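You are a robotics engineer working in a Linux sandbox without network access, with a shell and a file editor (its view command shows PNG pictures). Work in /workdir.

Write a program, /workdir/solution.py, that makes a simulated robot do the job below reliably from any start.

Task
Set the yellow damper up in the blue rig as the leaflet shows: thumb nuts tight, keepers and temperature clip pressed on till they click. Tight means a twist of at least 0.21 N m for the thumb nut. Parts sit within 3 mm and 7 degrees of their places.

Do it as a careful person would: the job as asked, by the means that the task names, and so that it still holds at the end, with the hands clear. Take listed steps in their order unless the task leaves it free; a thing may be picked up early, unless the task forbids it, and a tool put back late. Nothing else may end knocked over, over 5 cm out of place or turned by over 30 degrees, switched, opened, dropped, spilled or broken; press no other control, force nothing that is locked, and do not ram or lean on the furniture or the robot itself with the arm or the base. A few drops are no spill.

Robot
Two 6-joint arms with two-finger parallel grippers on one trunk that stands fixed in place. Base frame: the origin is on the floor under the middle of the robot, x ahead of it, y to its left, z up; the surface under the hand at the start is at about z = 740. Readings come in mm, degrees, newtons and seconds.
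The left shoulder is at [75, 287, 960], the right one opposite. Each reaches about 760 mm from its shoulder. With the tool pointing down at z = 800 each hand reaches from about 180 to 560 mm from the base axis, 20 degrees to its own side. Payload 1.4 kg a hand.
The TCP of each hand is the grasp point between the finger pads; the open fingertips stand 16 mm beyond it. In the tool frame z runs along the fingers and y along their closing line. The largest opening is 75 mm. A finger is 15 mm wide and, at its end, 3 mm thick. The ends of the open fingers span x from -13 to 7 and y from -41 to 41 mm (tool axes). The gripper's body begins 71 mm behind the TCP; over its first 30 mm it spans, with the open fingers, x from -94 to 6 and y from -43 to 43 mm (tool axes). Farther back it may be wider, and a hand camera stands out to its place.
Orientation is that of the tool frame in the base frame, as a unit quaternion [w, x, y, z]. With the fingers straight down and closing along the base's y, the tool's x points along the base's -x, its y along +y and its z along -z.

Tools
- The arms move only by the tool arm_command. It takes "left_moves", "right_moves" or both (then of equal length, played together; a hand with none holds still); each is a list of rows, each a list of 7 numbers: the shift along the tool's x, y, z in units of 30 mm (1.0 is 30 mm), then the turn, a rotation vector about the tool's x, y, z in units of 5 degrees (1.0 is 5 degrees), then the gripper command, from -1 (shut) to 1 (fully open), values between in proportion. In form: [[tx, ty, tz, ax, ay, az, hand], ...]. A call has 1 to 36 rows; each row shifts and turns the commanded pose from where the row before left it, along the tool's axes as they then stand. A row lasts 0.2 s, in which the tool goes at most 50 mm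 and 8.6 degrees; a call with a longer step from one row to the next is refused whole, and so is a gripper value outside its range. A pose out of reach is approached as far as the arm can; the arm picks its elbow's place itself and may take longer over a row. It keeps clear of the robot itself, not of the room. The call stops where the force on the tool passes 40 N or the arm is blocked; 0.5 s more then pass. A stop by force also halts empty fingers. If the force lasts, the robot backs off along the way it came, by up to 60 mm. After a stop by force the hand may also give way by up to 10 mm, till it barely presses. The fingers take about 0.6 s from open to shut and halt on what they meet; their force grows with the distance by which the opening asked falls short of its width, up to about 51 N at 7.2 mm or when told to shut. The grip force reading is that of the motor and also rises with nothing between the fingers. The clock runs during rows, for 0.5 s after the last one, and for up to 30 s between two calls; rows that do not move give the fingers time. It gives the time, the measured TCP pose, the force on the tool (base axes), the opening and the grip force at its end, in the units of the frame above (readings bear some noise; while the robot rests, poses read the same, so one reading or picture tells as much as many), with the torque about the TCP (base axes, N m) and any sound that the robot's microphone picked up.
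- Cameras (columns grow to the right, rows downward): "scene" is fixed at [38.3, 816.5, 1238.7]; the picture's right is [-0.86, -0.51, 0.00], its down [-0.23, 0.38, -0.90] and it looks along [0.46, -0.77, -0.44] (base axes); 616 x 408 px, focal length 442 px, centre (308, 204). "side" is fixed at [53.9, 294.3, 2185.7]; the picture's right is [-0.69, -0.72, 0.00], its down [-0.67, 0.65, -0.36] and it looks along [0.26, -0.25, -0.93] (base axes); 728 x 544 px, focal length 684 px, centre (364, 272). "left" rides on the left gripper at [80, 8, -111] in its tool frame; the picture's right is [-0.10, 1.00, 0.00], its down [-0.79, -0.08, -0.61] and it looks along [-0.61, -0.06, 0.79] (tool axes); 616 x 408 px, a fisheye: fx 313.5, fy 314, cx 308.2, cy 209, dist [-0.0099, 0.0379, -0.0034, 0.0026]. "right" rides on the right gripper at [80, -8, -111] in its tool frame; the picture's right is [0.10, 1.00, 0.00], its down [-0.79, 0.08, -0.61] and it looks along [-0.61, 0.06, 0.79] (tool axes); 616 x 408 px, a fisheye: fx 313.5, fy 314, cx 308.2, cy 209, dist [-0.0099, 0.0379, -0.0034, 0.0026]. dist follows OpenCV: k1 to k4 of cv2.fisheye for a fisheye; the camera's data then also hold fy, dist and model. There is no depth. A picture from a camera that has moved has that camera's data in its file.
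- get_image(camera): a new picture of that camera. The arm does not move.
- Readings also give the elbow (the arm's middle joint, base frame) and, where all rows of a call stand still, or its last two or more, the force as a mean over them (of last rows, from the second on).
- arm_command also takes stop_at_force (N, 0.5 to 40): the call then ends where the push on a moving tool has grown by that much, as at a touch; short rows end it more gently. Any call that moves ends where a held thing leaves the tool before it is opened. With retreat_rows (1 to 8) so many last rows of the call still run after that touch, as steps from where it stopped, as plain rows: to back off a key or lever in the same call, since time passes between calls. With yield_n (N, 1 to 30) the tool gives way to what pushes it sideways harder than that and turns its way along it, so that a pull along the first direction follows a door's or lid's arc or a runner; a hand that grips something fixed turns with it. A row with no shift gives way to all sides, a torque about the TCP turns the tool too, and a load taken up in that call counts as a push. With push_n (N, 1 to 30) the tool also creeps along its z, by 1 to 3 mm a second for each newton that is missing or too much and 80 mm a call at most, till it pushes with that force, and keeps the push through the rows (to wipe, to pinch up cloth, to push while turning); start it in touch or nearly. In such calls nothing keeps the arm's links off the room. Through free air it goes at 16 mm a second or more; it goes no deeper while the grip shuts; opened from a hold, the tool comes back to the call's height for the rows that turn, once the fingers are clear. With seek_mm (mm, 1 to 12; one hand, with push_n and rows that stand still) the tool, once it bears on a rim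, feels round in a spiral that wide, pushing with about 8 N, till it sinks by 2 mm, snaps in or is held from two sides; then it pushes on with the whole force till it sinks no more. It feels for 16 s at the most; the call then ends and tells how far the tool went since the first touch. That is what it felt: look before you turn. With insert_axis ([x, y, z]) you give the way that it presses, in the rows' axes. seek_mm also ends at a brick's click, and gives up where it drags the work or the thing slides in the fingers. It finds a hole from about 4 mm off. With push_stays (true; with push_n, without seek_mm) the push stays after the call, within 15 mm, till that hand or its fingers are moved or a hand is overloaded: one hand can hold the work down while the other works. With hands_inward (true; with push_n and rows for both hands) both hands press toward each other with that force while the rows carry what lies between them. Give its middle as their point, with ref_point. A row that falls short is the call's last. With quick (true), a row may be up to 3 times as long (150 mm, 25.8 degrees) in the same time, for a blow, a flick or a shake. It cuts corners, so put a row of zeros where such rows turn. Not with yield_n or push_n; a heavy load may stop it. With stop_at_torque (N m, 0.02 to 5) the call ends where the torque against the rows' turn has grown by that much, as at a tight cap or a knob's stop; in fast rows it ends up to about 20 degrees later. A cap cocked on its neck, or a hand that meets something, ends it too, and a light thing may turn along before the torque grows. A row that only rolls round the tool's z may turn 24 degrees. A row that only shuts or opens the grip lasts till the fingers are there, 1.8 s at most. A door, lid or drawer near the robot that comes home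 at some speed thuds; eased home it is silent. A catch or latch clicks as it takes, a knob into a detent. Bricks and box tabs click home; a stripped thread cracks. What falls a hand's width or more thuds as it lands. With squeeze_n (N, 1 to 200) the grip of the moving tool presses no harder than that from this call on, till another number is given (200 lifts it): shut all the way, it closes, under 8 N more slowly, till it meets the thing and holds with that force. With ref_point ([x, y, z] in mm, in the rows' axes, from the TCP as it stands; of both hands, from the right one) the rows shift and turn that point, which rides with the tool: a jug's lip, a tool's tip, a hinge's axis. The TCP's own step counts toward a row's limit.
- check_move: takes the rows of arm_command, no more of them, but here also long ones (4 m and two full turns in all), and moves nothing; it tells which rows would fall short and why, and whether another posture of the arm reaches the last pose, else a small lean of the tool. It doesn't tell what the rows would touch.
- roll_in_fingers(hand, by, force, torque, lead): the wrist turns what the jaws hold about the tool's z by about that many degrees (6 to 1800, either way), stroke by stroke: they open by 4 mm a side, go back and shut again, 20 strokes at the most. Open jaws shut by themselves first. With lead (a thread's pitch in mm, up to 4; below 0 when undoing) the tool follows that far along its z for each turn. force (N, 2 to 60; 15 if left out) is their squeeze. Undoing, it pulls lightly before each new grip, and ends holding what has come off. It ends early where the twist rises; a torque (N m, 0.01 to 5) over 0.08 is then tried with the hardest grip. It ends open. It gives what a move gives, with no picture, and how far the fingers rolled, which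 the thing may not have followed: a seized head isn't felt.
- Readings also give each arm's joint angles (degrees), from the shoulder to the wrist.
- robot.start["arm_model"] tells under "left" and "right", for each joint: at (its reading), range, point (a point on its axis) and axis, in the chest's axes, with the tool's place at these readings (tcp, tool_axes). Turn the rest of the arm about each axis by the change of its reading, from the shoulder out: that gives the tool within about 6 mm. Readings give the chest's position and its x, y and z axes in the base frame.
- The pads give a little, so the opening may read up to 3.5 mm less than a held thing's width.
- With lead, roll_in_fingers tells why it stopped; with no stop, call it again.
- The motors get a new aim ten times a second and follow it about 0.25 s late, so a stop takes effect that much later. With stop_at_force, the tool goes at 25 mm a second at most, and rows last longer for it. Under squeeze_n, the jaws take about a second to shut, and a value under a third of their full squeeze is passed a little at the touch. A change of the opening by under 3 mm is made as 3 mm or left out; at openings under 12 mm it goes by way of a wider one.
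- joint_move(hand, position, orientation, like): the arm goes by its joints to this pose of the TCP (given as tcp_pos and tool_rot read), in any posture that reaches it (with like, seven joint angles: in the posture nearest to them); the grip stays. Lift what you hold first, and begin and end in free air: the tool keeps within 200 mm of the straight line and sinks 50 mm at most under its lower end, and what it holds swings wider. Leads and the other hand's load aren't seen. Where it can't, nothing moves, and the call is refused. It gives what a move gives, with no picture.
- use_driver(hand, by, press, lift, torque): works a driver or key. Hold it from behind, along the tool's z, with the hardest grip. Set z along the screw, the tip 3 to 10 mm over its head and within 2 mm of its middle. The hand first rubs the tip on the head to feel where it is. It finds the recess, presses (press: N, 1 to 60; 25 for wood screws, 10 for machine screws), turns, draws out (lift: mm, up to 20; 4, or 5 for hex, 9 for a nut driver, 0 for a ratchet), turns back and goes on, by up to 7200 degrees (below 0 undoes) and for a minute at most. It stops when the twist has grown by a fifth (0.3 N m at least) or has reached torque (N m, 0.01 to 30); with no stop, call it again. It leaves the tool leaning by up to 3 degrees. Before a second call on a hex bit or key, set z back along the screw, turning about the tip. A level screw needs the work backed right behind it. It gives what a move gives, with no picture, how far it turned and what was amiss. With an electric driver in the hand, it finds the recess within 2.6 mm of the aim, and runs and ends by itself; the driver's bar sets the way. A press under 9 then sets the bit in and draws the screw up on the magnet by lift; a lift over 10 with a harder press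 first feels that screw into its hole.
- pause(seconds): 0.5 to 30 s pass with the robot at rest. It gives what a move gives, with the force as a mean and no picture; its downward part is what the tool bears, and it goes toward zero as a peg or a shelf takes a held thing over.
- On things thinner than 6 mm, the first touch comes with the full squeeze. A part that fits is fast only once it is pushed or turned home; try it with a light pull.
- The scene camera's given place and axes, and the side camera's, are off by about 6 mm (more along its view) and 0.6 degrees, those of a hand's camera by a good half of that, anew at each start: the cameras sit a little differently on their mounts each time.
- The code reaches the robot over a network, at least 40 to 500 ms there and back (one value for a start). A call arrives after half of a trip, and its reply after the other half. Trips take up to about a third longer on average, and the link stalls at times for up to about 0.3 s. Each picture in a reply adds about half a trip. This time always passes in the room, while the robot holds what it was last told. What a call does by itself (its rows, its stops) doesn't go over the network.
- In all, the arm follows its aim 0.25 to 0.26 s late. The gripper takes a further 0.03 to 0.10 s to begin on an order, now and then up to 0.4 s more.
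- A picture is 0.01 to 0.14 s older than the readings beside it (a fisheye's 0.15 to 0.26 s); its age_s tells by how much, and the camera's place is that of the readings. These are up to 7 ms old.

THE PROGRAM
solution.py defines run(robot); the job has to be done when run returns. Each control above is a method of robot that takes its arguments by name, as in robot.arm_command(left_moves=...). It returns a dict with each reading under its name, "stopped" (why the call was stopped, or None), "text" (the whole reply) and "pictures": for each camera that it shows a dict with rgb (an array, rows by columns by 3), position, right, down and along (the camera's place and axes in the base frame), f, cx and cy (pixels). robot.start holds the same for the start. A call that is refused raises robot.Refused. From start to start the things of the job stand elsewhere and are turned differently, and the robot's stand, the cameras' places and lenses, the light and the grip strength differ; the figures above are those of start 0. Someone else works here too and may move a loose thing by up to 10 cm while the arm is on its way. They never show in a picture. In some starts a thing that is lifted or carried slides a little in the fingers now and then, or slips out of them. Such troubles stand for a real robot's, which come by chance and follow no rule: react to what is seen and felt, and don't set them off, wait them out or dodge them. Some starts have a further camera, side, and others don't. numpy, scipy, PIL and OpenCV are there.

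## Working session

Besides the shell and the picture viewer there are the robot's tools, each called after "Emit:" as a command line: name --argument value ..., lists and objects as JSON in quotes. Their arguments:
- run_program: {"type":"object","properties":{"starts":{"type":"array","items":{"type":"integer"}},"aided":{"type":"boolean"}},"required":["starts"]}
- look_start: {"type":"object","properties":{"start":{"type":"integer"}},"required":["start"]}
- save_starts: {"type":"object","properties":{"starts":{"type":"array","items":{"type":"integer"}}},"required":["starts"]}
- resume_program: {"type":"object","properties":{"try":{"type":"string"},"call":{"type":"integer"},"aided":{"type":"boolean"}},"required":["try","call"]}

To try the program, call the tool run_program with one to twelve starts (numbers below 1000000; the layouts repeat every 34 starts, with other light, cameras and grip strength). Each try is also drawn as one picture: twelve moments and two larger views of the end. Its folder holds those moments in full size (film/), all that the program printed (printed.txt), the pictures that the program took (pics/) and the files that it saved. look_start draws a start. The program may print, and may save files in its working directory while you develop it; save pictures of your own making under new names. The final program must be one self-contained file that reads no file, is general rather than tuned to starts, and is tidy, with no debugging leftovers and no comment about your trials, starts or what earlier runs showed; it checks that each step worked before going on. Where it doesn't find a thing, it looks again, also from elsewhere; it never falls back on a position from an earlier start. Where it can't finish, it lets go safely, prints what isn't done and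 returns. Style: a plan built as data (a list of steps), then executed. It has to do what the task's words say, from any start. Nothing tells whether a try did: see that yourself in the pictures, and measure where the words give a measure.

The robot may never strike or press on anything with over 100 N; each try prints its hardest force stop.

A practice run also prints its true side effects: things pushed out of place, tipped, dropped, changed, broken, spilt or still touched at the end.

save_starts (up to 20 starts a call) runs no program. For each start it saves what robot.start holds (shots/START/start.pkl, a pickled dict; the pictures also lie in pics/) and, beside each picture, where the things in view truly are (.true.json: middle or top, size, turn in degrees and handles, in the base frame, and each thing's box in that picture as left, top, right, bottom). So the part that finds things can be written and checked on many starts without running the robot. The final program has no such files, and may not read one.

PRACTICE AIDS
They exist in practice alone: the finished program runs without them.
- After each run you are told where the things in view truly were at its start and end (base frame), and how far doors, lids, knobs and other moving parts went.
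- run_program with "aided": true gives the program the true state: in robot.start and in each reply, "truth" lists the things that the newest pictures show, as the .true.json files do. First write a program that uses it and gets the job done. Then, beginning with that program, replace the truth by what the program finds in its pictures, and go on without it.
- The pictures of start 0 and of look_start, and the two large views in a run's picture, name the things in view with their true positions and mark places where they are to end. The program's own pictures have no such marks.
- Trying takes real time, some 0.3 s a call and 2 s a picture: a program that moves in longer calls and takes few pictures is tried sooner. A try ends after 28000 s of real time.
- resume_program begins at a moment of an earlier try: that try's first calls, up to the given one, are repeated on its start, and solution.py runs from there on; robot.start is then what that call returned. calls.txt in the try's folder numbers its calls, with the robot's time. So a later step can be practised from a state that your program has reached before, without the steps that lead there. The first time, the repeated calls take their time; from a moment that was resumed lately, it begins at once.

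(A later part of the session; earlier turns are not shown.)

```bash
cd /workdir; cat src/l_fitter.py
```

```text
# ---------------------------------------------------------------- fitting the parts

ATTEMPTS = 6
HOPS = [(0, 0), (-2.5, 0), (2.5, 0), (0, 2.5), (0, -2.5), (0, 0), (-5, 0), (5, 0)]  # outward, sideways
PUSHES = (18, 26, 34, 42, 50, 58)                                                   # N
LONG = 100                                                                          # mm from a part's middle
THREAD_PITCH, MOST_TURNING = 1.5, 2600
TIGHT = 0.42  # N m, twice what the task asks


@dataclass
class Grip:
    hand: Hand
    thing: Thing
    taken: np.ndarray  # the thing's pose in the tool frame when the fingers shut, or since it last slid
    width: float

    def __post_init__(self):
        self.held, self.origin = self.taken, self.thing.pose

    @property
    def pose(self):
        return self.hand.pose @ self.held

    @property
    def middle(self):
        return apply(self.held, self.thing.kind.shape.middle)

    @property
    def holds(self):
        return self.hand.opening == 0 and self.hand.width > max(self.width - 4, 2)

    @property
    def grasps(self):
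        return Grasps(self.thing.kind, [inverse(self.held)], [self.width], [0])

    def tool_for(self, pose):
        return pose @ inverse(self.held)

    def check(self):
        if not self.holds:
            raise Setback("it slipped out of the fingers")
        self.thing.pose = self.pose


def tolerances(kind, sideways, upward):
    """How closely a part has to be brought to a pose, along and about the three axes."""
    extent = np.abs(kind.shape.points).max(0)
    spin = 3 if kind.symmetry == ROUND else np.clip(57 * sideways / extent[:2].max(), 0.25, 1)
    return np.r_[sideways, sideways, upward, np.clip(70 / extent[1::-1], 0.6, 1.5), spin]


class Fitter(Bench):
    def __init__(self, robot):
        super().__init__(robot)
        self.grip = self.doubtful = None
        self.shunned = []

    def carry_out(self, step):
        """Does a step, starting it anew after each setback. Returns whether it is done."""
        self.shunned = []
        for _ in range(ATTEMPTS):
            try:
                self.put_right(step)
                self.fit(step)
                return True
            except Setback as setback:
                print(f"{step.label}: {setback}")
                note("SETBACK", str(setback))
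        return False

    def fit(self, step):
        thing, transfer = self.choose(step)
        while not transfer.final:
            self.set_down(self.take_hold(thing, transfer), transfer.target)
            thing, transfer = self.choose(step)
        on_pins = step.carries(thing)
        grip = self.take_hold(thing, transfer)
        goal = shifted(grip.pose, (step.seat[2] - grip.pose[2, 3]) * Z)
        if not on_pins or step.finish == "screw" and not self.catches_thread(grip, transfer.stroke):
            goal = self.thread_on(grip, step, transfer)
        {"rest": self.lower, "click": self.press_home, "screw": self.screw_down}[step.finish](grip, step, goal, transfer)
        self.let_go(grip)
        self.confirm(thing, step, self.goal_on_bases(step, transfer.target), grip.hand)

    def choose(self, step):
        """The part for a step, the leftmost first as the steps go from left to right, and how to move it."""
        if not any(thing.kind is step.kind for thing in self.loose):
            self.search(TOP)
        things = [thing for thing in self.loose if thing.kind is step.kind]
        for thing in sorted(things, key=lambda thing: (not step.carries(thing), -thing.pose[1, 3])):
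            transfer = plan_transfer(self.hands, thing, step, self.terrain(thing), self.shunned)
            if transfer:
                note("==", step.label, transfer.hand.name, transfer.cost, transfer.width, transfer.final, transfer.stroke, "pitch",
                     -np.degrees(np.arcsin((thing.pose @ transfer.grasp)[2, 0])), "at", apply(transfer.grasp, FINGER_END), thing.pose[:3, 3])
                return thing, transfer
        raise Setback("no hand can take it" if things else "it is nowhere to be seen")

    def put_right(self, step):
        """After a setback: frees the hand, and finds the part again."""
        grip, hand = self.grip, self.working
        if grip and grip.holds and not step.carries(Thing(step.kind, grip.pose)):
            hand.relax()
            self.put_aside(grip)
        elif grip:
            self.let_go(grip)
        if self.doubtful:
            self.find_again(self.doubtful, step)
            self.doubtful = None

    def find_again(self, thing, step):
        place = thing.pose[:3, 3]
        if thing in self.loose:
            self.loose.remove(thing)
        if step.carries(thing):
            views = self.inspect_on_rig(self.nearest_hand(place), thing)
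            heights = np.arange(step.seat[2], step.entry + 3, 3)
            tries = [Thing(thing.kind, shifted(thing.pose, (z - place[2]) * Z)) for z in heights]
            fits = [fit_edges(views, [one.body], one.pose[:3, 3], (1, 1, 2, 1, 1, 1), self.bodies(), (4, 2, 2)) for one in tries]
            best = np.argmax([fit.support for fit in fits])
            note("on pins?", [round(fit.support, 2) for fit in fits])
            if fits[best].support > 0.4:
                self.loose.append(Thing(thing.kind, nudged(tries[best].pose, fits[best].step)))
                return
        self.search(place[:2, None] + (-150, 150))
        if thing.kind in self.missing():
            self.search(TOP)

    def take_hold(self, thing, transfer):
        hand, kind = transfer.hand, thing.kind
        hand.opening = min(transfer.width + 2 * GAP, FULL_OPENING)
        self.travel(hand, shifted(thing.pose @ transfer.grasp, 30 * Z))
        view, self.doubtful = hand.look(), thing
        spin = 0 if kind.symmetry == ROUND else 60 / kind.shape.reach
        near, wide = covariance((0.8, 0.8, 0.6, 0, 0, spin)), covariance((5, 5, 0.6, 0, 0, 4 * spin))
        fit = surest_fit([view], thing, thing.pose[:3, 3], near, wide, self.bodies(thing))
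        seen = nudged(thing.pose, fit.step)
        note("pick look", view, [(kind.shape, seen)], fit)
        if fit.support < kind.plainly or thing.apart(seen) > 8:
            raise Setback("it isn't where it was")
        tool = seen @ transfer.grasp
        self.shunned.append((hand, tool))
        self.grip = grip = Grip(hand, thing, inverse(transfer.grasp), transfer.width)
        for lift, tolerance in ((14, (1.2, 1.2, 4, 2, 2, 1.5)), (0, (1.2, 1.2, 1.3, 1.5, 1.5, 1.5))):
            hand.slide(shifted(tool, lift * Z), hold=1)
            hand.home_in(shifted(tool, lift * Z), FINGER_END, tolerance)
        hand.set_grip(0, 1)
        note("shut", hand.width, transfer.width, difference(hand.pose @ frame(FINGER_END), tool @ frame(FINGER_END)))
        if abs(hand.width + 1 - transfer.width) > 3.5:
            hand.set_grip(min(transfer.width + 2 * GAP, FULL_OPENING), 2)
            raise Setback("the fingers didn't shut on it as they should")
        pinch = inverse(hand.pose) @ tool @ frame(FINGER_END)
        squared = np.r_[-pinch[1, 3] * Y, np.degrees(np.cross(pinch[:3, 1], Y))]
        grip.held = grip.taken = nudged(inverse(hand.pose) @ seen, squared, pinch[:3, 3])
        grip.width = hand.width
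        return grip

    def carry(self, grip, pose):
        """Lifts the held thing and takes it to a pose."""
        grip.hand.slide(shifted(grip.hand.pose, 30 * Z), 6)
        grip.check()
        self.travel(grip.hand, grip.tool_for(pose), grip)

    def set_down(self, grip, pose):
        self.carry(grip, shifted(pose, 20 * Z))
        self.sight_held(grip.hand.look(), grip)
        self.dip_onto(grip, pose, 3, 1.0)
        self.let_go(grip)
        grip.thing.pose, self.doubtful = frame((*grip.thing.pose[:2, 3], pose[2, 3]), pose[:3, :3]), None

    def put_aside(self, grip):
        """Sets the held thing down on the table wherever that is easiest."""
        terrain, grasps = self.terrain(grip.thing), grip.grasps
        places = [grip.origin, *resting_places(grip.thing.kind, terrain, [grip.origin[:3, 3]])]
        costs = np.array([grasp_costs(grip.hand, grasps, place, terrain)[:, 0] for place in places])
        place, turned = np.unravel_index(costs.argmin(), costs.shape)
        self.set_down(grip, places[place] @ grasps.poses[turned, 0] @ grip.held)

    def let_go(self, grip):
        hand = grip.hand
        hand.relax()
        grip.thing.pose, self.grip = grip.pose, None
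        hand.set_grip(min(grip.width + 2 * GAP + 1, FULL_OPENING), 2)
        hand.slide(shifted(hand.pose, 30 * Z), 6)

    def sight_held(self, view, grip):
        """Finds how the thing sits in the fingers. Returns whether it has slid."""
        grip.check()
        tool, thing = grip.hand.pose, Thing(grip.thing.kind, grip.hand.pose @ grip.taken)
        about = apply(tool, FINGER_END)
        near, wide = covariance((0.8, 0.5, 0.8, 0.5, 1.5, 0.5), tool), covariance((4, 0.5, 4, 1, 8, 1), tool)
        fit = surest_fit([view], thing, about, near, wide)
        grip.held = inverse(tool) @ nudged(thing.pose, fit.step, about)
        note("held", view, [(thing.kind.shape, grip.pose)], fit)
        slid = norm(fit.step[:3]) > 3 or norm(fit.step[3:]) > 5
        if slid:
            grip.taken = grip.held
        return slid

    def sight_base(self, view, rig, base):
        """Finds how far a placed part has shifted within its play."""
        others = [(shape, rig @ pose) for shape, pose in self.bodies(base)[1:]]
        pose = rig @ base.pose
        fit = fit_edges([view], [(base.kind.shape, pose)], pose[:3, 3], (1, 0.5, 0, 0, 0, 1), others, (4, 2, 2))
        if fit.support > 0.3:
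            base.pose = inverse(rig) @ nudged(pose, fit.step)
        note("base", view, [(base.kind.shape, rig @ base.pose)], fit)

    def goal_on_bases(self, step, target):
        """The target, moved along with the parts that carry it."""
        bases = [thing for thing in self.placed if thing.kind in step.bases]
        if not bases:
            return target
        seats = np.array([next(other.seat for other in STEPS if other.kind is base.kind) for base in bases])
        shifts = (np.array([base.pose[:3, 3] for base in bases]) - seats) * (1, 1, 0)
        spin = np.degrees(np.polyfit(seats[:, 1], -shifts[:, 0], 1)[0]) if len(bases) > 1 else 0
        return nudged(target, np.r_[shifts.mean(0), 0, 0, spin])

    def sight_goal(self, grip, step, target):
        """From one picture: where the held thing has to go, as the arm's readings have it."""
        view = grip.hand.look()
        if self.sight_held(view, grip):
            grasps = Grasps(step.kind, [inverse(step.goal) @ grip.tool_for(target)], [grip.width], [0])
            if np.isinf(goal_costs(grip.hand, grasps, step, self.terrain(grip.thing))[0][0, 0]):
                raise Setback("it has slid too far in the fingers")
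        rig = self.sight_rig(view)
        for base in self.placed:
            if base.kind in step.bases:
                self.sight_base(view, rig, base)
        return rig @ self.goal_on_bases(step, target)

    def hover(self, grip, pose, sideways, upward):
        tool = grip.tool_for(pose)
        grip.hand.slide(tool, hold=1)
        grip.hand.home_in(tool, grip.held[:3, 3], tolerances(grip.thing.kind, sideways, upward))

    def dip_onto(self, grip, pose, depth, sideways=0.45):
        """From just above, lowers the held thing through a pose. Returns how far below it it got."""
        hand, point = grip.hand, grip.held[:3, 3]
        line = hand.dip_line(point)[0]
        self.hover(grip, shifted(pose, -3.5 * line), 1.0, 2)
        hand.home_in(grip.tool_for(shifted(pose, (pose[2, 3] - max(grip.pose[2, 3], pose[2, 3] + 1.5)) * line)), point,
                     tolerances(grip.thing.kind, sideways, 1.5))
        before = difference(grip.pose, pose)
        sunk = pose[2, 3] - hand.dip(point, pose[2, 3] - depth)
        note("dip", before[:3] + before[2] * line, before[2:], "->", difference(grip.pose, pose)[:3], hand.force)
        return sunk

    def thread_on(self, grip, step, transfer):
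        """Starts a held thing on its pins. Returns its goal, as the arm's readings have it."""
        hand, target, lift = grip.hand, transfer.target, step.entry - step.seat[2]
        self.carry(grip, shifted(target, (lift + 12) * Z))
        self.hover(grip, shifted(self.sight_goal(grip, step, target), (lift + 6) * Z), 1.5, 3)
        for hop in HOPS:
            goal = self.sight_goal(grip, step, target)
            goal = shifted(goal, turn(Z, heading(hand.side, apply(inverse(hand.base), goal[:3, 3]))) @ (*hop, 0))
            sunk = self.dip_onto(grip, shifted(goal, lift * Z), 8)
            if self.catches_thread(grip, transfer.stroke) if step.finish == "screw" else sunk > 4:
                return goal
            hand.slide(grip.tool_for(shifted(goal, (lift + 7) * Z)))
        raise Setback("it wouldn't go on")

    def lower(self, grip, step, goal, transfer):
        """Slides a thing down its pins."""
        if step.kind is DAMPER:  # its eyes are much wider than the pins
            self.hover(grip, shifted(goal, 6 * Z), 1, 2)
            self.dip_onto(grip, self.sight_goal(grip, step, transfer.target), 3)
        else:
            grip.hand.slide(grip.tool_for(shifted(goal, (step.drop - 2) * Z)), 4, 2, touching=True)
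        note("down", difference(grip.pose, goal), grip.hand.force)

    def press_home(self, grip, step, goal, transfer):
        """Presses a thing on, harder each time, till it clicks."""
        hand = grip.hand
        hand.heard = ""
        if grip.pose[2, 3] > goal[2, 3] + 4:
            hand.slide(grip.tool_for(goal), 3, 2, touching=True)
        joints = hand.joints
        note("down", difference(grip.pose, goal), grip.hand.force)
        for force in PUSHES:
            hand.push(joints, force, grip.held[:3, 3])
            note("push", force, hand.heard, difference(grip.pose, goal), hand.force)
            if "snap" in hand.heard or "click" in hand.heard:
                return
            grip.check()
        raise Setback("it didn't click")

    def catches_thread(self, grip, stroke):
        """Gives a nut a first turn on its pin, and tries it with a light pull."""
        hand, centre = grip.hand, grip.pose[:3, 3]
        lead = 3 * leads_to_press(hand.side, hand.joints + hand.offsets, grip.held[:3, 3])
        hand.wheel(hand.pose, centre, 0, -min(stroke, 45), touching=True, lead=lead, may_stop=True, stop_at_torque=TIGHT)
        low = grip.pose[2, 3]
        hand.slide(shifted(hand.pose, 10 * Z), hold=2, touching=True)
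        note("pulled", grip.pose[2, 3] - low, grip.pose[:3, 3] - centre)
        return grip.pose[2, 3] - low < 3.5

    def screw_down(self, grip, step, goal, transfer):
        """Turns a nut that has caught its thread, stroke by stroke, till two strokes running stop at the twist."""
        hand, stroke, turned, stops = grip.hand, transfer.stroke, 0, 0
        first = min(grip.pose[2, 3], step.entry - 1) - step.seat[2]
        while turned < MOST_TURNING:
            left = max(first - THREAD_PITCH * turned / 360, 0)
            nut = shifted(goal, left * Z)
            tool, centre = grip.tool_for(nut), nut[:3, 3]
            hand.relax()
            hand.set_grip(grip.width + 2 * GAP, 1)
            hand.wheel(tool, centre, wrap(yaw_of(grip.pose) - yaw_of(nut)), 0, hold=2)
            hand.set_grip(0, 1)
            grip.check()
            stopped = hand.wheel(tool, centre, 0, -stroke, 7.5 if left > 1 else 2.5 if stops else 4, touching=True,
                                 may_stop=True, stop_at_torque=TIGHT)
            angle = abs(wrap(yaw_of(nut) - yaw_of(grip.pose)))
            turned += angle
            stops = stops + 1 if stopped and "torque" in stopped else 0
            note("stroke", angle, stopped, turned, hand.torque, grip.pose[:3, 3] - centre, hand.heard)
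            if stops > 1 and angle < 30:
                return
        raise Setback("it doesn't get tight")

    def set_right(self, view):
        """Corrects a view's pose by the rig that it shows."""
        view.pose = inverse(self.sight_rig(view)) @ view.pose
        return view

    def inspect_on_rig(self, hand, thing):
        """Two views of a thing on the rig: from two sides, or of the two ends of a long one."""
        reach = thing.kind.shape.reach
        ends = [(0, reach - 20, 20), (0, 20 - reach, 20)] if reach > LONG else [(0, 0, 10)]
        return [self.set_right(view) for end in ends for view in self.inspect(hand, apply(thing.pose, end), 2 // len(ends))]

    def confirm(self, thing, step, goal, hand):
        """Checks by sight that a thing sits in its place."""
        thing.pose = goal
        play = (1.5, 1.5, 3, 0.5, 0.5, 1.5) if thing.kind.symmetry < ROUND else (0.7, 0.7, 3, 0.5, 0.5, 0)
        for from_afar in (thing.kind.shape.reach > LONG, True):
            views = self.inspect_on_rig(hand, thing) if from_afar else [self.set_right(hand.look())]
            fit = fit_edges(views, [thing.body], goal[:3, 3], play, self.bodies(thing))
            for view in views:
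                note("after", view, [(thing.kind.shape, nudged(goal, fit.step))], fit)
            if fit.support > thing.kind.plainly and norm(fit.step[:2]) < 3 and abs(fit.step[2]) < 2.5:
                thing.pose, self.doubtful = nudged(goal, fit.step * (1, 1, 0, 0, 0, 1)), None
                self.loose.remove(thing)
                self.placed.append(thing)
                return
        raise Setback("it doesn't sit in its place")

    def stand_down(self, step):
        """Lets go of anything still held, and takes the hands clear."""
        self.doubtful = None
        for _ in range(3):
            with contextlib.suppress(Setback):
                self.put_right(step)
                self.park()
                return
```

```bash
cd /workdir; cat src/f_hand.py src/k_bench.py src/j_steps.py src/m_run.py
```

```text
# ---------------------------------------------------------------- one hand

STIFFNESS = np.radians([80, 80, 80, 10, 10, 10])         # N m for a degree by which a joint trails its command
FRICTION = np.array([0.38, 0.5, 0.5, 0.7, 0.74, 0.64])   # how far each joint trails when it bears nothing
RUBBING = np.array([0, 0.08, 0.08, 0, 0, 0])             # and how much farther for each N m
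PLAY = np.array([0.16, 0.07, 0.04, 0.07, 0.08, 0.07])    # how far each link trails its motor
JERK = np.array([[0.05, 0.2, 0.35, 0.12, 0.08, 0.08],    # how far each joint may miss a step onward
                 [0.08, 0.3, 0.45, 0.22, 0.12, 0.12]])   # and a step back
SUBSETS = np.array(list(itertools.product((0, 1), repeat=6)))[1:]
SHOULDER = np.eye(6)[1]
MOST_ROWS = 36
MOST_LEAD = 9.0  # a joint that trails its command by more for long counts as blocked


class Setback(Exception):
    """A move didn't come off; the step may be tried again."""


class Hand:
    """An arm with its gripper and camera. Poses are true ones, as far as they are calibrated;
    joint angles are as the motors read them."""

    def __init__(self, robot, name):
        self.robot, self.name, self.side = robot, name, SIDES[name]
        self.base, self.offsets, self.sag = frame(), np.zeros(6), np.zeros(6)
        self.links, self.wood, self.heard = None, None, ""
        self.take_readings(robot.start)
        self.mount = inverse(forward(self.side, self.joints)) @ given_camera_pose(robot.start["pictures"][name])
        self.aim, self.aim_is_known, self.drag = self.joints, False, np.zeros(6)
        self.load, self.touching = np.zeros(6), False
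        self.opening = FULL_OPENING

    def take_readings(self, reply):
        joints = np.delete(reply[self.name + "_joint angles"], 2)
        miss = reply[self.name + "_tcp_pos"] - forward(self.side, joints)[:3, 3]
        self.joints = joints + np.linalg.pinv(jacobian(self.side, joints, np.zeros(3))[:3]) @ miss
        self.links = np.clip(self.joints if self.links is None else self.links, self.joints - PLAY, self.joints + PLAY)
        self.force = np.array(reply[self.name + "_ft_force"], float)
        self.torque = np.array(reply[self.name + "_wrist_torque"], float)
        self.width = reply[self.name + "_grip_width"]
        self.heard += str(reply.get("heard", ""))

    def pose_at(self, links):
        return self.base @ forward(self.side, links + self.offsets + self.sag * gravity_torques(self.side, links))

    def joints_for(self, poses):
        joints = backward(self.side, inverse(self.base) @ poses) - self.offsets
        return joints - self.sag * gravity_torques(self.side, joints)

    def within_reach(self, poses):
        """The poses, drawn toward the shoulder where the elbow would be too straight."""
        inward = (apply(self.base, shoulder(self.side)) - poses[..., :3, 3]) * (1, 1, 0)
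        poses = poses.copy()
        for _ in range(50):
            poses[..., :3, 3] += inward / 300 * (self.joints_for(poses)[..., 2:3] < STRAIGHTEST + 4)
        return poses

    @property
    def pose(self):
        return self.pose_at(self.links)

    def friction(self, joints):
        return FRICTION + RUBBING * np.abs(gravity_torques(self.side, joints))

    def look(self):
        self.take_readings(self.robot.pause(seconds=0.5))
        view = View(self.robot.get_image(camera=self.name)["pictures"][self.name], self.pose @ self.mount)
        view.hand, view.links = self, self.links
        self.hide_fingers(view)
        return view

    def hide_fingers(self, view):
        view.free[4:-4, 4:-4] = 1
        for piece in finger_pieces(self.width):
            view.blank_out(apply(view.pose @ inverse(self.mount), piece), 2)

    def fix_aim(self, anew=False):
        """Gives an absolute command, so that the relative rows start from a known one."""
        if anew or not self.aim_is_known:
            pose = forward(self.side, self.aim)
            x, y, z, w = Rotation.from_matrix(pose[:3, :3]).as_quat()
            with contextlib.suppress(self.robot.Refused):
                self.take_readings(self.robot.joint_move(
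                    hand=self.name, position=pose[:3, 3].tolist(), orientation=[w, x, y, z],
                    like=np.insert(self.aim, 2, 0).tolist()))
                self.aim_is_known = True

    def lose_aim(self):
        self.aim, self.aim_is_known, self.drag = self.joints, False, np.zeros(6)

    def command(self, aims, hold=0, may_stop=False, **options):
        """Plays commanded joint angles, one set a row. Returns why it stopped early, or None."""
        poses, rows = forward(self.side, np.vstack([self.aim, *aims] + [aims[-1]] * hold)), []
        for start, end in zip(poses, poses[1:]):
            step = difference(inverse(start) @ end, frame())
            count = int(max(norm(step[:3]) / 48, norm(step[3:]) / 8.3)) + 1
            for done in range(count):
                shift = turn(step[3:], -done / count) @ step[:3]
                rows.append(np.r_[shift / count / 30, step[3:] / count / 5, 2 * self.opening / FULL_OPENING - 1].tolist())
        for first in range(0, len(rows), MOST_ROWS):
            reply = self.robot.arm_command(**{self.name + "_moves": rows[first:first + MOST_ROWS]}, **options)
            self.take_readings(reply)
            if reply["stopped"]:
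                self.lose_aim()
                if may_stop:
                    return reply["stopped"]
                raise Setback(reply["stopped"])
        self.aim = aims[-1]
        return None

    def follow(self, path, hold=0, touching=False, lead=0, **options):
        """Moves through joint angles, one set a row, leading each joint by its friction and load.
        touching: the hand may end up bearing on something. lead: what it takes to press on that."""
        if not self.touching:
            self.load = np.clip(self.aim - self.joints - self.drag * self.friction(self.joints), -6, 6)
        self.touching, aims = touching, []
        for previous, joints in zip([self.joints, *path], path):
            self.drag = np.clip(self.drag + 8 * (joints - previous), -1, 1)
            aims.append(joints + self.load + self.drag * self.friction(joints))
        return self.command(np.clip(np.array(aims) + lead, LOWEST + 1, HIGHEST - 1), hold, **options)

    def leads_to_bear(self, path, weight, point):
        """How the leads have to change along a path for a weight (N) that hangs at a point of the tool."""
        leads = weight * leads_to_press(self.side, np.vstack([self.joints, path]) + self.offsets, point)
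        return leads[0] - leads[1:]

    def swing(self, joints, hold=0):
        """Goes to joint angles, all joints in step."""
        return self.follow(paced(self.side, [self.joints, joints]), hold)

    def slide(self, pose, stride=4.0, hold=0, **options):
        """Goes straight to a pose, stride mm a row."""
        start = self.pose
        step = difference(pose, start)
        count = int(max(norm(step[:3]), 2 * norm(step[3:])) / stride) + 1
        path = self.joints_for(np.array([nudged(start, step * done / count) for done in range(count + 1)]))
        return self.follow(path[1:] + self.joints - path[0], hold, **options)

    def wheel(self, tool, centre, first, last, stride=7.5, hold=1, **options):
        """Goes from one angle to another of a tool pose that turns about the upright through a centre."""
        angles = np.linspace(first, last, int(abs(last - first) / stride) + 2)[1:]
        path = self.joints_for(np.array([nudged(tool, np.r_[np.zeros(5), angle], centre) for angle in angles]))
        return self.follow(path, hold, **options)

    def set_grip(self, opening, hold=0, **options):
        self.opening = opening
        return self.command([self.aim], hold, **options)

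    def finest_step(self, miss, slopes):
        """The change of the joints that is likeliest to undo a miss."""
        chosen = slopes * SUBSETS[:, None]
        steps = np.linalg.solve(np.swapaxes(chosen, 1, 2) @ chosen + np.eye(6), (miss @ chosen)[..., None])[..., 0]
        jerks = np.where(steps * self.drag > 0, *JERK) * SUBSETS
        step = steps[np.argmin(norm(miss - steps @ slopes.T) ** 2 + jerks ** 2 @ (slopes ** 2).sum(0) / 2)]
        return np.where(np.abs(step) > 0.02, step, 0)

    def home_in(self, pose, point, tolerance, tries=10):
        """Creeps till a point of the tool is where it is at pose. tolerance: along and about the three axes."""
        weights, band, stuck = 1 / np.array(tolerance), 2 * (self.friction(self.joints) + PLAY), np.zeros(6)
        start = self.aim - self.joints
        for _ in range(tries):
            if np.any(np.abs(self.aim - self.joints - start) > band + 2.5):
                raise Setback("something is in the hand's way")
            miss = weights * difference(pose @ frame(point), self.pose @ frame(point))
            if np.abs(miss).max() < 1:
                return
            step = self.finest_step(miss, weights[:, None] * jacobian(self.side, self.joints, point))
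            way, before = np.sign(step), self.links
            take_up = band * np.where(way * self.drag > 0, 0.06 * stuck, 0.4 * (1 + np.abs(self.drag)))
            self.drag = np.where(way, way, self.drag)
            self.command(np.linspace(self.aim, self.aim + step + way * take_up, 4)[1:], 2)
            stuck = np.where(way, way * (self.links - before) < np.abs(step) / 4, stuck)

    def dip_line(self, point):
        """How a point of the tool moves for each mm that the shoulder lowers it, and the degrees that takes."""
        slope = self.base[:3, :3] @ jacobian(self.side, self.joints, point)[:3, 1]
        return slope / -slope[2], 1 / -slope[2]

    def dip(self, point, z):
        """Lowers a point of the tool toward the height z by the shoulder alone, since the elbow moves in
        jerks. It presses with a few newtons on what it meets. Returns the height reached."""
        def height():
            return apply(self.pose, point)[2]

        step = SHOULDER * self.dip_line(point)[1]
        self.follow(self.joints + np.linspace(0, height() - z, 5)[1:, None] * step, 2, touching=True)
        if height() > z + 2:
            self.command([self.aim + min(height() - z, 6) * step], 2)
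        return height()

    def push(self, joints, force, point):
        """At these joint angles, presses down for a second with a point of the tool."""
        lead = force * leads_to_press(self.side, joints + self.offsets, point)
        lasting = lead * min(1, MOST_LEAD / np.abs(lead).max())
        self.fix_aim()
        self.touching = True
        self.command(joints + np.array([lasting] * 3 + [lead] * 3 + [lasting, lead / force]), may_stop=True)

    def relax(self, hold=1):
        """Commands the joints to where they are, so that the hand neither bears nor presses."""
        self.fix_aim()
        self.load, self.drag, self.touching = np.zeros(6), np.zeros(6), True
        self.command(np.linspace(self.aim, self.joints, 3)[1:], hold)


def leads_to_press(side, joints, point):
    """By how much the command has to lead joint angles (..., 6) for each newton that a point presses down with."""
    poses, points, axes = skeleton(side, joints)
    tip = (poses[..., :3, :3] @ point[..., None])[..., 0] + poses[..., :3, 3]
    return -np.cross(axes, tip[..., None, :] - points)[..., 2] / 1000 / STIFFNESS


def paced(side, corners, stride=28.0, twist=5.0):
    """Joint angles along a line of corners, evenly spaced for the tool, slower at both ends."""
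    path = np.vstack([np.linspace(start, end, 4, endpoint=False) for start, end in zip(corners, corners[1:])] + [corners[-1]])
    poses = forward(side, path)
    steps = np.array([difference(*pair) for pair in zip(poses[1:], poses)])
    rows = np.r_[0, np.cumsum(np.maximum(norm(steps[:, :3]) / stride, norm(steps[:, 3:]) / twist) + 1e-9)]
    pace = np.r_[0.3, 0.7, np.ones(max(int(np.ceil(rows[-1])) - 1, 0)), 0.7, 0.3]
    return np.stack([np.interp(np.cumsum(pace) / pace.sum() * rows[-1], rows, joint) for joint in path.T], -1)


# ---------------------------------------------------------------- the bench: what is where, and how to get there

def note(*words):
    pass


def surest_fit(views, thing, about, near, wide, others=()):
    """Fits a thing to views within the near spread, unless a fit from farther off is clearly better.
    The spreads are covariances of the six-part step."""
    best = fit_edges(views, [thing.body], about, near, others, (6, 3, 2))
    variances, axes = np.linalg.eigh(wide[:3, :3])
    tries = [(np.zeros(3), wide, (14, 8, 4, 2, 2))]
    tries += [(way * np.sqrt(variances[axis]) * axes[:, axis], 4 * near, (6, 3, 2)) for axis in (1, 2) for way in (-0.9, 0.9)]
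    bar = best.support + 0.08
    for shift, spread, reaches in tries:
        fit = fit_edges(views, [(thing.kind.shape, shifted(thing.pose, shift))], about + shift, spread, others, reaches)
        fit.step[:3] += shift
        if fit.support > bar:
            best, bar = fit, fit.support
    return best


class Bench:
    def __init__(self, robot):
        self.hands = [Hand(robot, name) for name in SIDES]
        self.loose, self.placed = [], []
        self.working = None
        self.chance = np.random.default_rng(0)

    def bodies(self, *without):
        return [(RIG, frame())] + [thing.body for thing in self.loose + self.placed if thing not in without]

    def terrain(self, *without):
        return Terrain(self.bodies(*without) + [(PEDESTAL, self.hands[0].base)])

    def survey(self):
        """Looks all over the table, calibrates the arms on the rig, and finds the parts."""
        views = []
        for hand in self.hands:
            hand.fix_aim()
            hand.swing(lookout(hand.side, *PARKING))
        for hand in self.hands:
            for place in LOOKOUTS:
                hand.swing(lookout(hand.side, *place), 1)
                views.append(hand.look())
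            hand.swing(lookout(hand.side, *PARKING))
        calibrate(self.hands, views)
        for hand in self.hands:
            hand.wood = wood_colour([view for view in views if view.hand is hand])
        self.take_stock(views, TOP)
        if self.missing():
            self.search(TOP)
        return views

    def take_stock(self, views, area):
        """Brings up to date what lies in an area that the views show."""
        for thing in list(self.loose):
            inside = np.all((area[:, 0] < thing.pose[:2, 3]) & (thing.pose[:2, 3] < area[:, 1]))
            if inside and thing.kind is not LEAFLET:
                seen = Thing(thing.kind, thing.pose)
                fit = settle(closest_views(views, seen), seen, self.bodies(thing), (4, 2, 2), 1.5)
                if fit.count > 20 and fit.support < 0.8 * thing.kind.plainly:
                    self.loose.remove(thing)
        self.loose += find_things(views, [kind for kind in self.missing() if kind is not WASHER], self.bodies(), area)
        for stand, y in itertools.product([thing for thing in self.loose if thing.kind is STAND], (-30, 30)):
            washer = Thing(WASHER, stand.pose @ flat(0, y, 19))
            if WASHER in self.missing() and all(thing.apart(washer.pose) > 10 for thing in self.loose if thing.kind is WASHER):
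                fit = settle(closest_views(views, washer), washer, self.bodies(stand), (4, 2, 2), 1)
                note("washer", fit.support, fit.count, fit.step)
                self.loose += [washer] * (fit.support > WASHER.plainly)
        self.loose += find_things(views, [kind for kind in self.missing() if kind is WASHER], self.bodies(), area)
        note("missing", [kind.name for kind in self.missing()])

    def missing(self):
        kinds = list(TO_FIND)
        for thing in self.loose + self.placed:
            kinds.remove(thing.kind)
        return kinds

    def search(self, area):
        """Looks over an area from new places, and takes stock of it."""
        area, views = np.clip(area, TOP[:, :1], TOP[:, 1:]), []
        counts = np.maximum(np.ptp(area, axis=1) // 170, 2).astype(int)
        xs, ys = (np.linspace(*span, 2 * count + 1)[1::2] for span, count in zip(area, counts))
        for column, y in enumerate(ys):
            for x in xs[::(-1) ** column]:
                point = np.array([x, y, 10]) + (20, 20, 0) * self.chance.uniform(-1, 1, 3)
                views += self.inspect(self.nearest_hand(point), point, distance=230)
        if views:
            self.take_stock(views, area)

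    def nearest_hand(self, point):
        return min(self.hands, key=lambda hand: norm(apply(hand.base, shoulder(hand.side)) - point) - 40 * (hand is self.working))

    def travel(self, hand, pose, grip=None):
        """Goes over everything to a pose, with what the hand holds."""
        if self.working is not hand:
            self.park()
        self.working = hand
        points = [finger_points(hand.opening, 0), HOUSING]
        if grip:
            points.append(apply(grip.held, skin_of(grip.thing.kind.shape, 8.0)))
        hand.fix_aim(anew=True)
        path = route(hand, pose, np.vstack(points), self.terrain(grip and grip.thing))
        hand.follow(path, 1, lead=hand.leads_to_bear(path, grip.thing.kind.weight, grip.middle) if grip else 0)
        if np.abs(hand.joints - path[-1]).max() > 8:
            hand.lose_aim()
            raise Setback("the arm didn't get where it was sent")

    def park(self):
        """Takes the working hand out of the way."""
        if self.working:
            self.travel(self.working, self.working.pose_at(lookout(self.working.side, *PARKING)))
            self.working = None

    def inspect(self, hand, point, count=1, distance=170.0):
        """Views of a point from above, from different sides."""
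        views, tools = [], viewpoints(hand, point, self.terrain(), distance)
        sights = (tools @ hand.mount)[:, :3, 3] - point
        sights /= norm(sights)[:, None]
        costs = 12 * (1 - sights[:, 2]) + norm(hand.joints_for(tools) - hand.joints) / 60 + self.chance.random(len(tools))
        for _ in range(count if len(tools) else 0):
            best = costs.argmin()
            self.travel(hand, tools[best])
            views.append(hand.look())
            costs += 60 * np.maximum(sights @ sights[best] - 0.85, 0)
        return views

    def sight_rig(self, view):
        """How the rig is seen to be shifted from where the arm's readings have it."""
        eye = view.pose[:3, 3]
        fit = fit_edges([view], [(RIG, frame())], eye, (0.8, 0.8, 0.8, 0.25, 0.25, 0.25), self.bodies()[1:], (5, 3, 2))
        note("rig", view, [(RIG, nudged(frame(), fit.step, eye))], fit)
        return nudged(frame(), fit.step, eye)


# ---------------------------------------------------------------- the plan

@dataclass(frozen=True, eq=False)
class Step:
    label: str
    kind: Kind
    seat: tuple        # where the part's origin ends on the rig
    entry: float       # the origin's height at which the part meets its pins
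    bases: tuple = ()  # the parts that carry it, if the rig itself doesn't
    drop: float = 0.0  # how far over its seat it may be let go
    finish: str = "rest"

    @property
    def goal(self):
        return flat(*self.seat)

    def carries(self, thing):
        """Whether a thing is on this step's pins, at whatever height."""
        return (norm(thing.pose[:2, 3] - self.seat[:2]) < 4 and tilt_of(thing.pose) < 12
                and self.seat[2] - 4 < thing.pose[2, 3] < self.entry + 1)


PINS = ((LOAD_CELL, (0, 147)), (CROSSHEAD, (0, -103)))
STUDS = (("left", (-66, 92)), ("right", (-66, -108)))
STEPS = [
    Step("load cell on its pad", LOAD_CELL, (0, 147, 20), 42),
    Step("crosshead on the carriage", CROSSHEAD, (0, -103, 20), 42),
    *(Step(f"spacer on the {base.name} pin", SPACER, (*pin, 40), 91, (base,), 2) for base, pin in PINS),
    Step("damper on both pins", DAMPER, (0, 22, 44), 83, (LOAD_CELL, CROSSHEAD)),
    *(Step(f"bush in the eye on the {base.name} pin", BUSH, (*pin, 52.8), 91, (base,), 6) for base, pin in PINS),
    *(Step(f"washer on the {base.name} pin", WASHER, (*pin, 80), 91, (base,), 3) for base, pin in PINS),
    *(Step(f"thumb nut tight on the {base.name} pin", NUT, (*pin, 83), 91, (base,), 0, "screw") for base, pin in PINS),
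    Step("sensor on its studs", SENSOR, (-66, -8, 30), 45.5),
    *(Step(f"keeper on the {name} stud", KEEPER, (*stud, 42), 50.5, (), 0, "click") for name, stud in STUDS),
    Step("temperature clip on the green band", CLIP, (0, 87, 54), 72, (DAMPER,), 0, "click"),
    Step("saddle on its posts", SADDLE, (0, 27, 80), 101.5),
    Step("first weight on the saddle", WEIGHT, (0, 27, 92), 125, (SADDLE,)),
    Step("second weight on the saddle", WEIGHT, (0, 27, 106), 125, (SADDLE,)),
]
TO_FIND = [LEAFLET, DAMPER, STAND, SENSOR, SADDLE, LOAD_CELL, CROSSHEAD, WEIGHT, WEIGHT, CLIP,
           NUT, NUT, SPACER, SPACER, BUSH, BUSH, KEEPER, KEEPER, WASHER, WASHER]


def run(robot):
    fitter, to_do = Fitter(robot), list(STEPS)
    try:
        fitter.survey()
        while to_do and fitter.carry_out(to_do[0]):
            print("done:", to_do.pop(0).label)
    except (Setback, robot.Refused) as trouble:
        print("gave up:", trouble)
    fitter.stand_down((to_do or STEPS)[0])
    for step in to_do:
        print("NOT done:", step.label)
```

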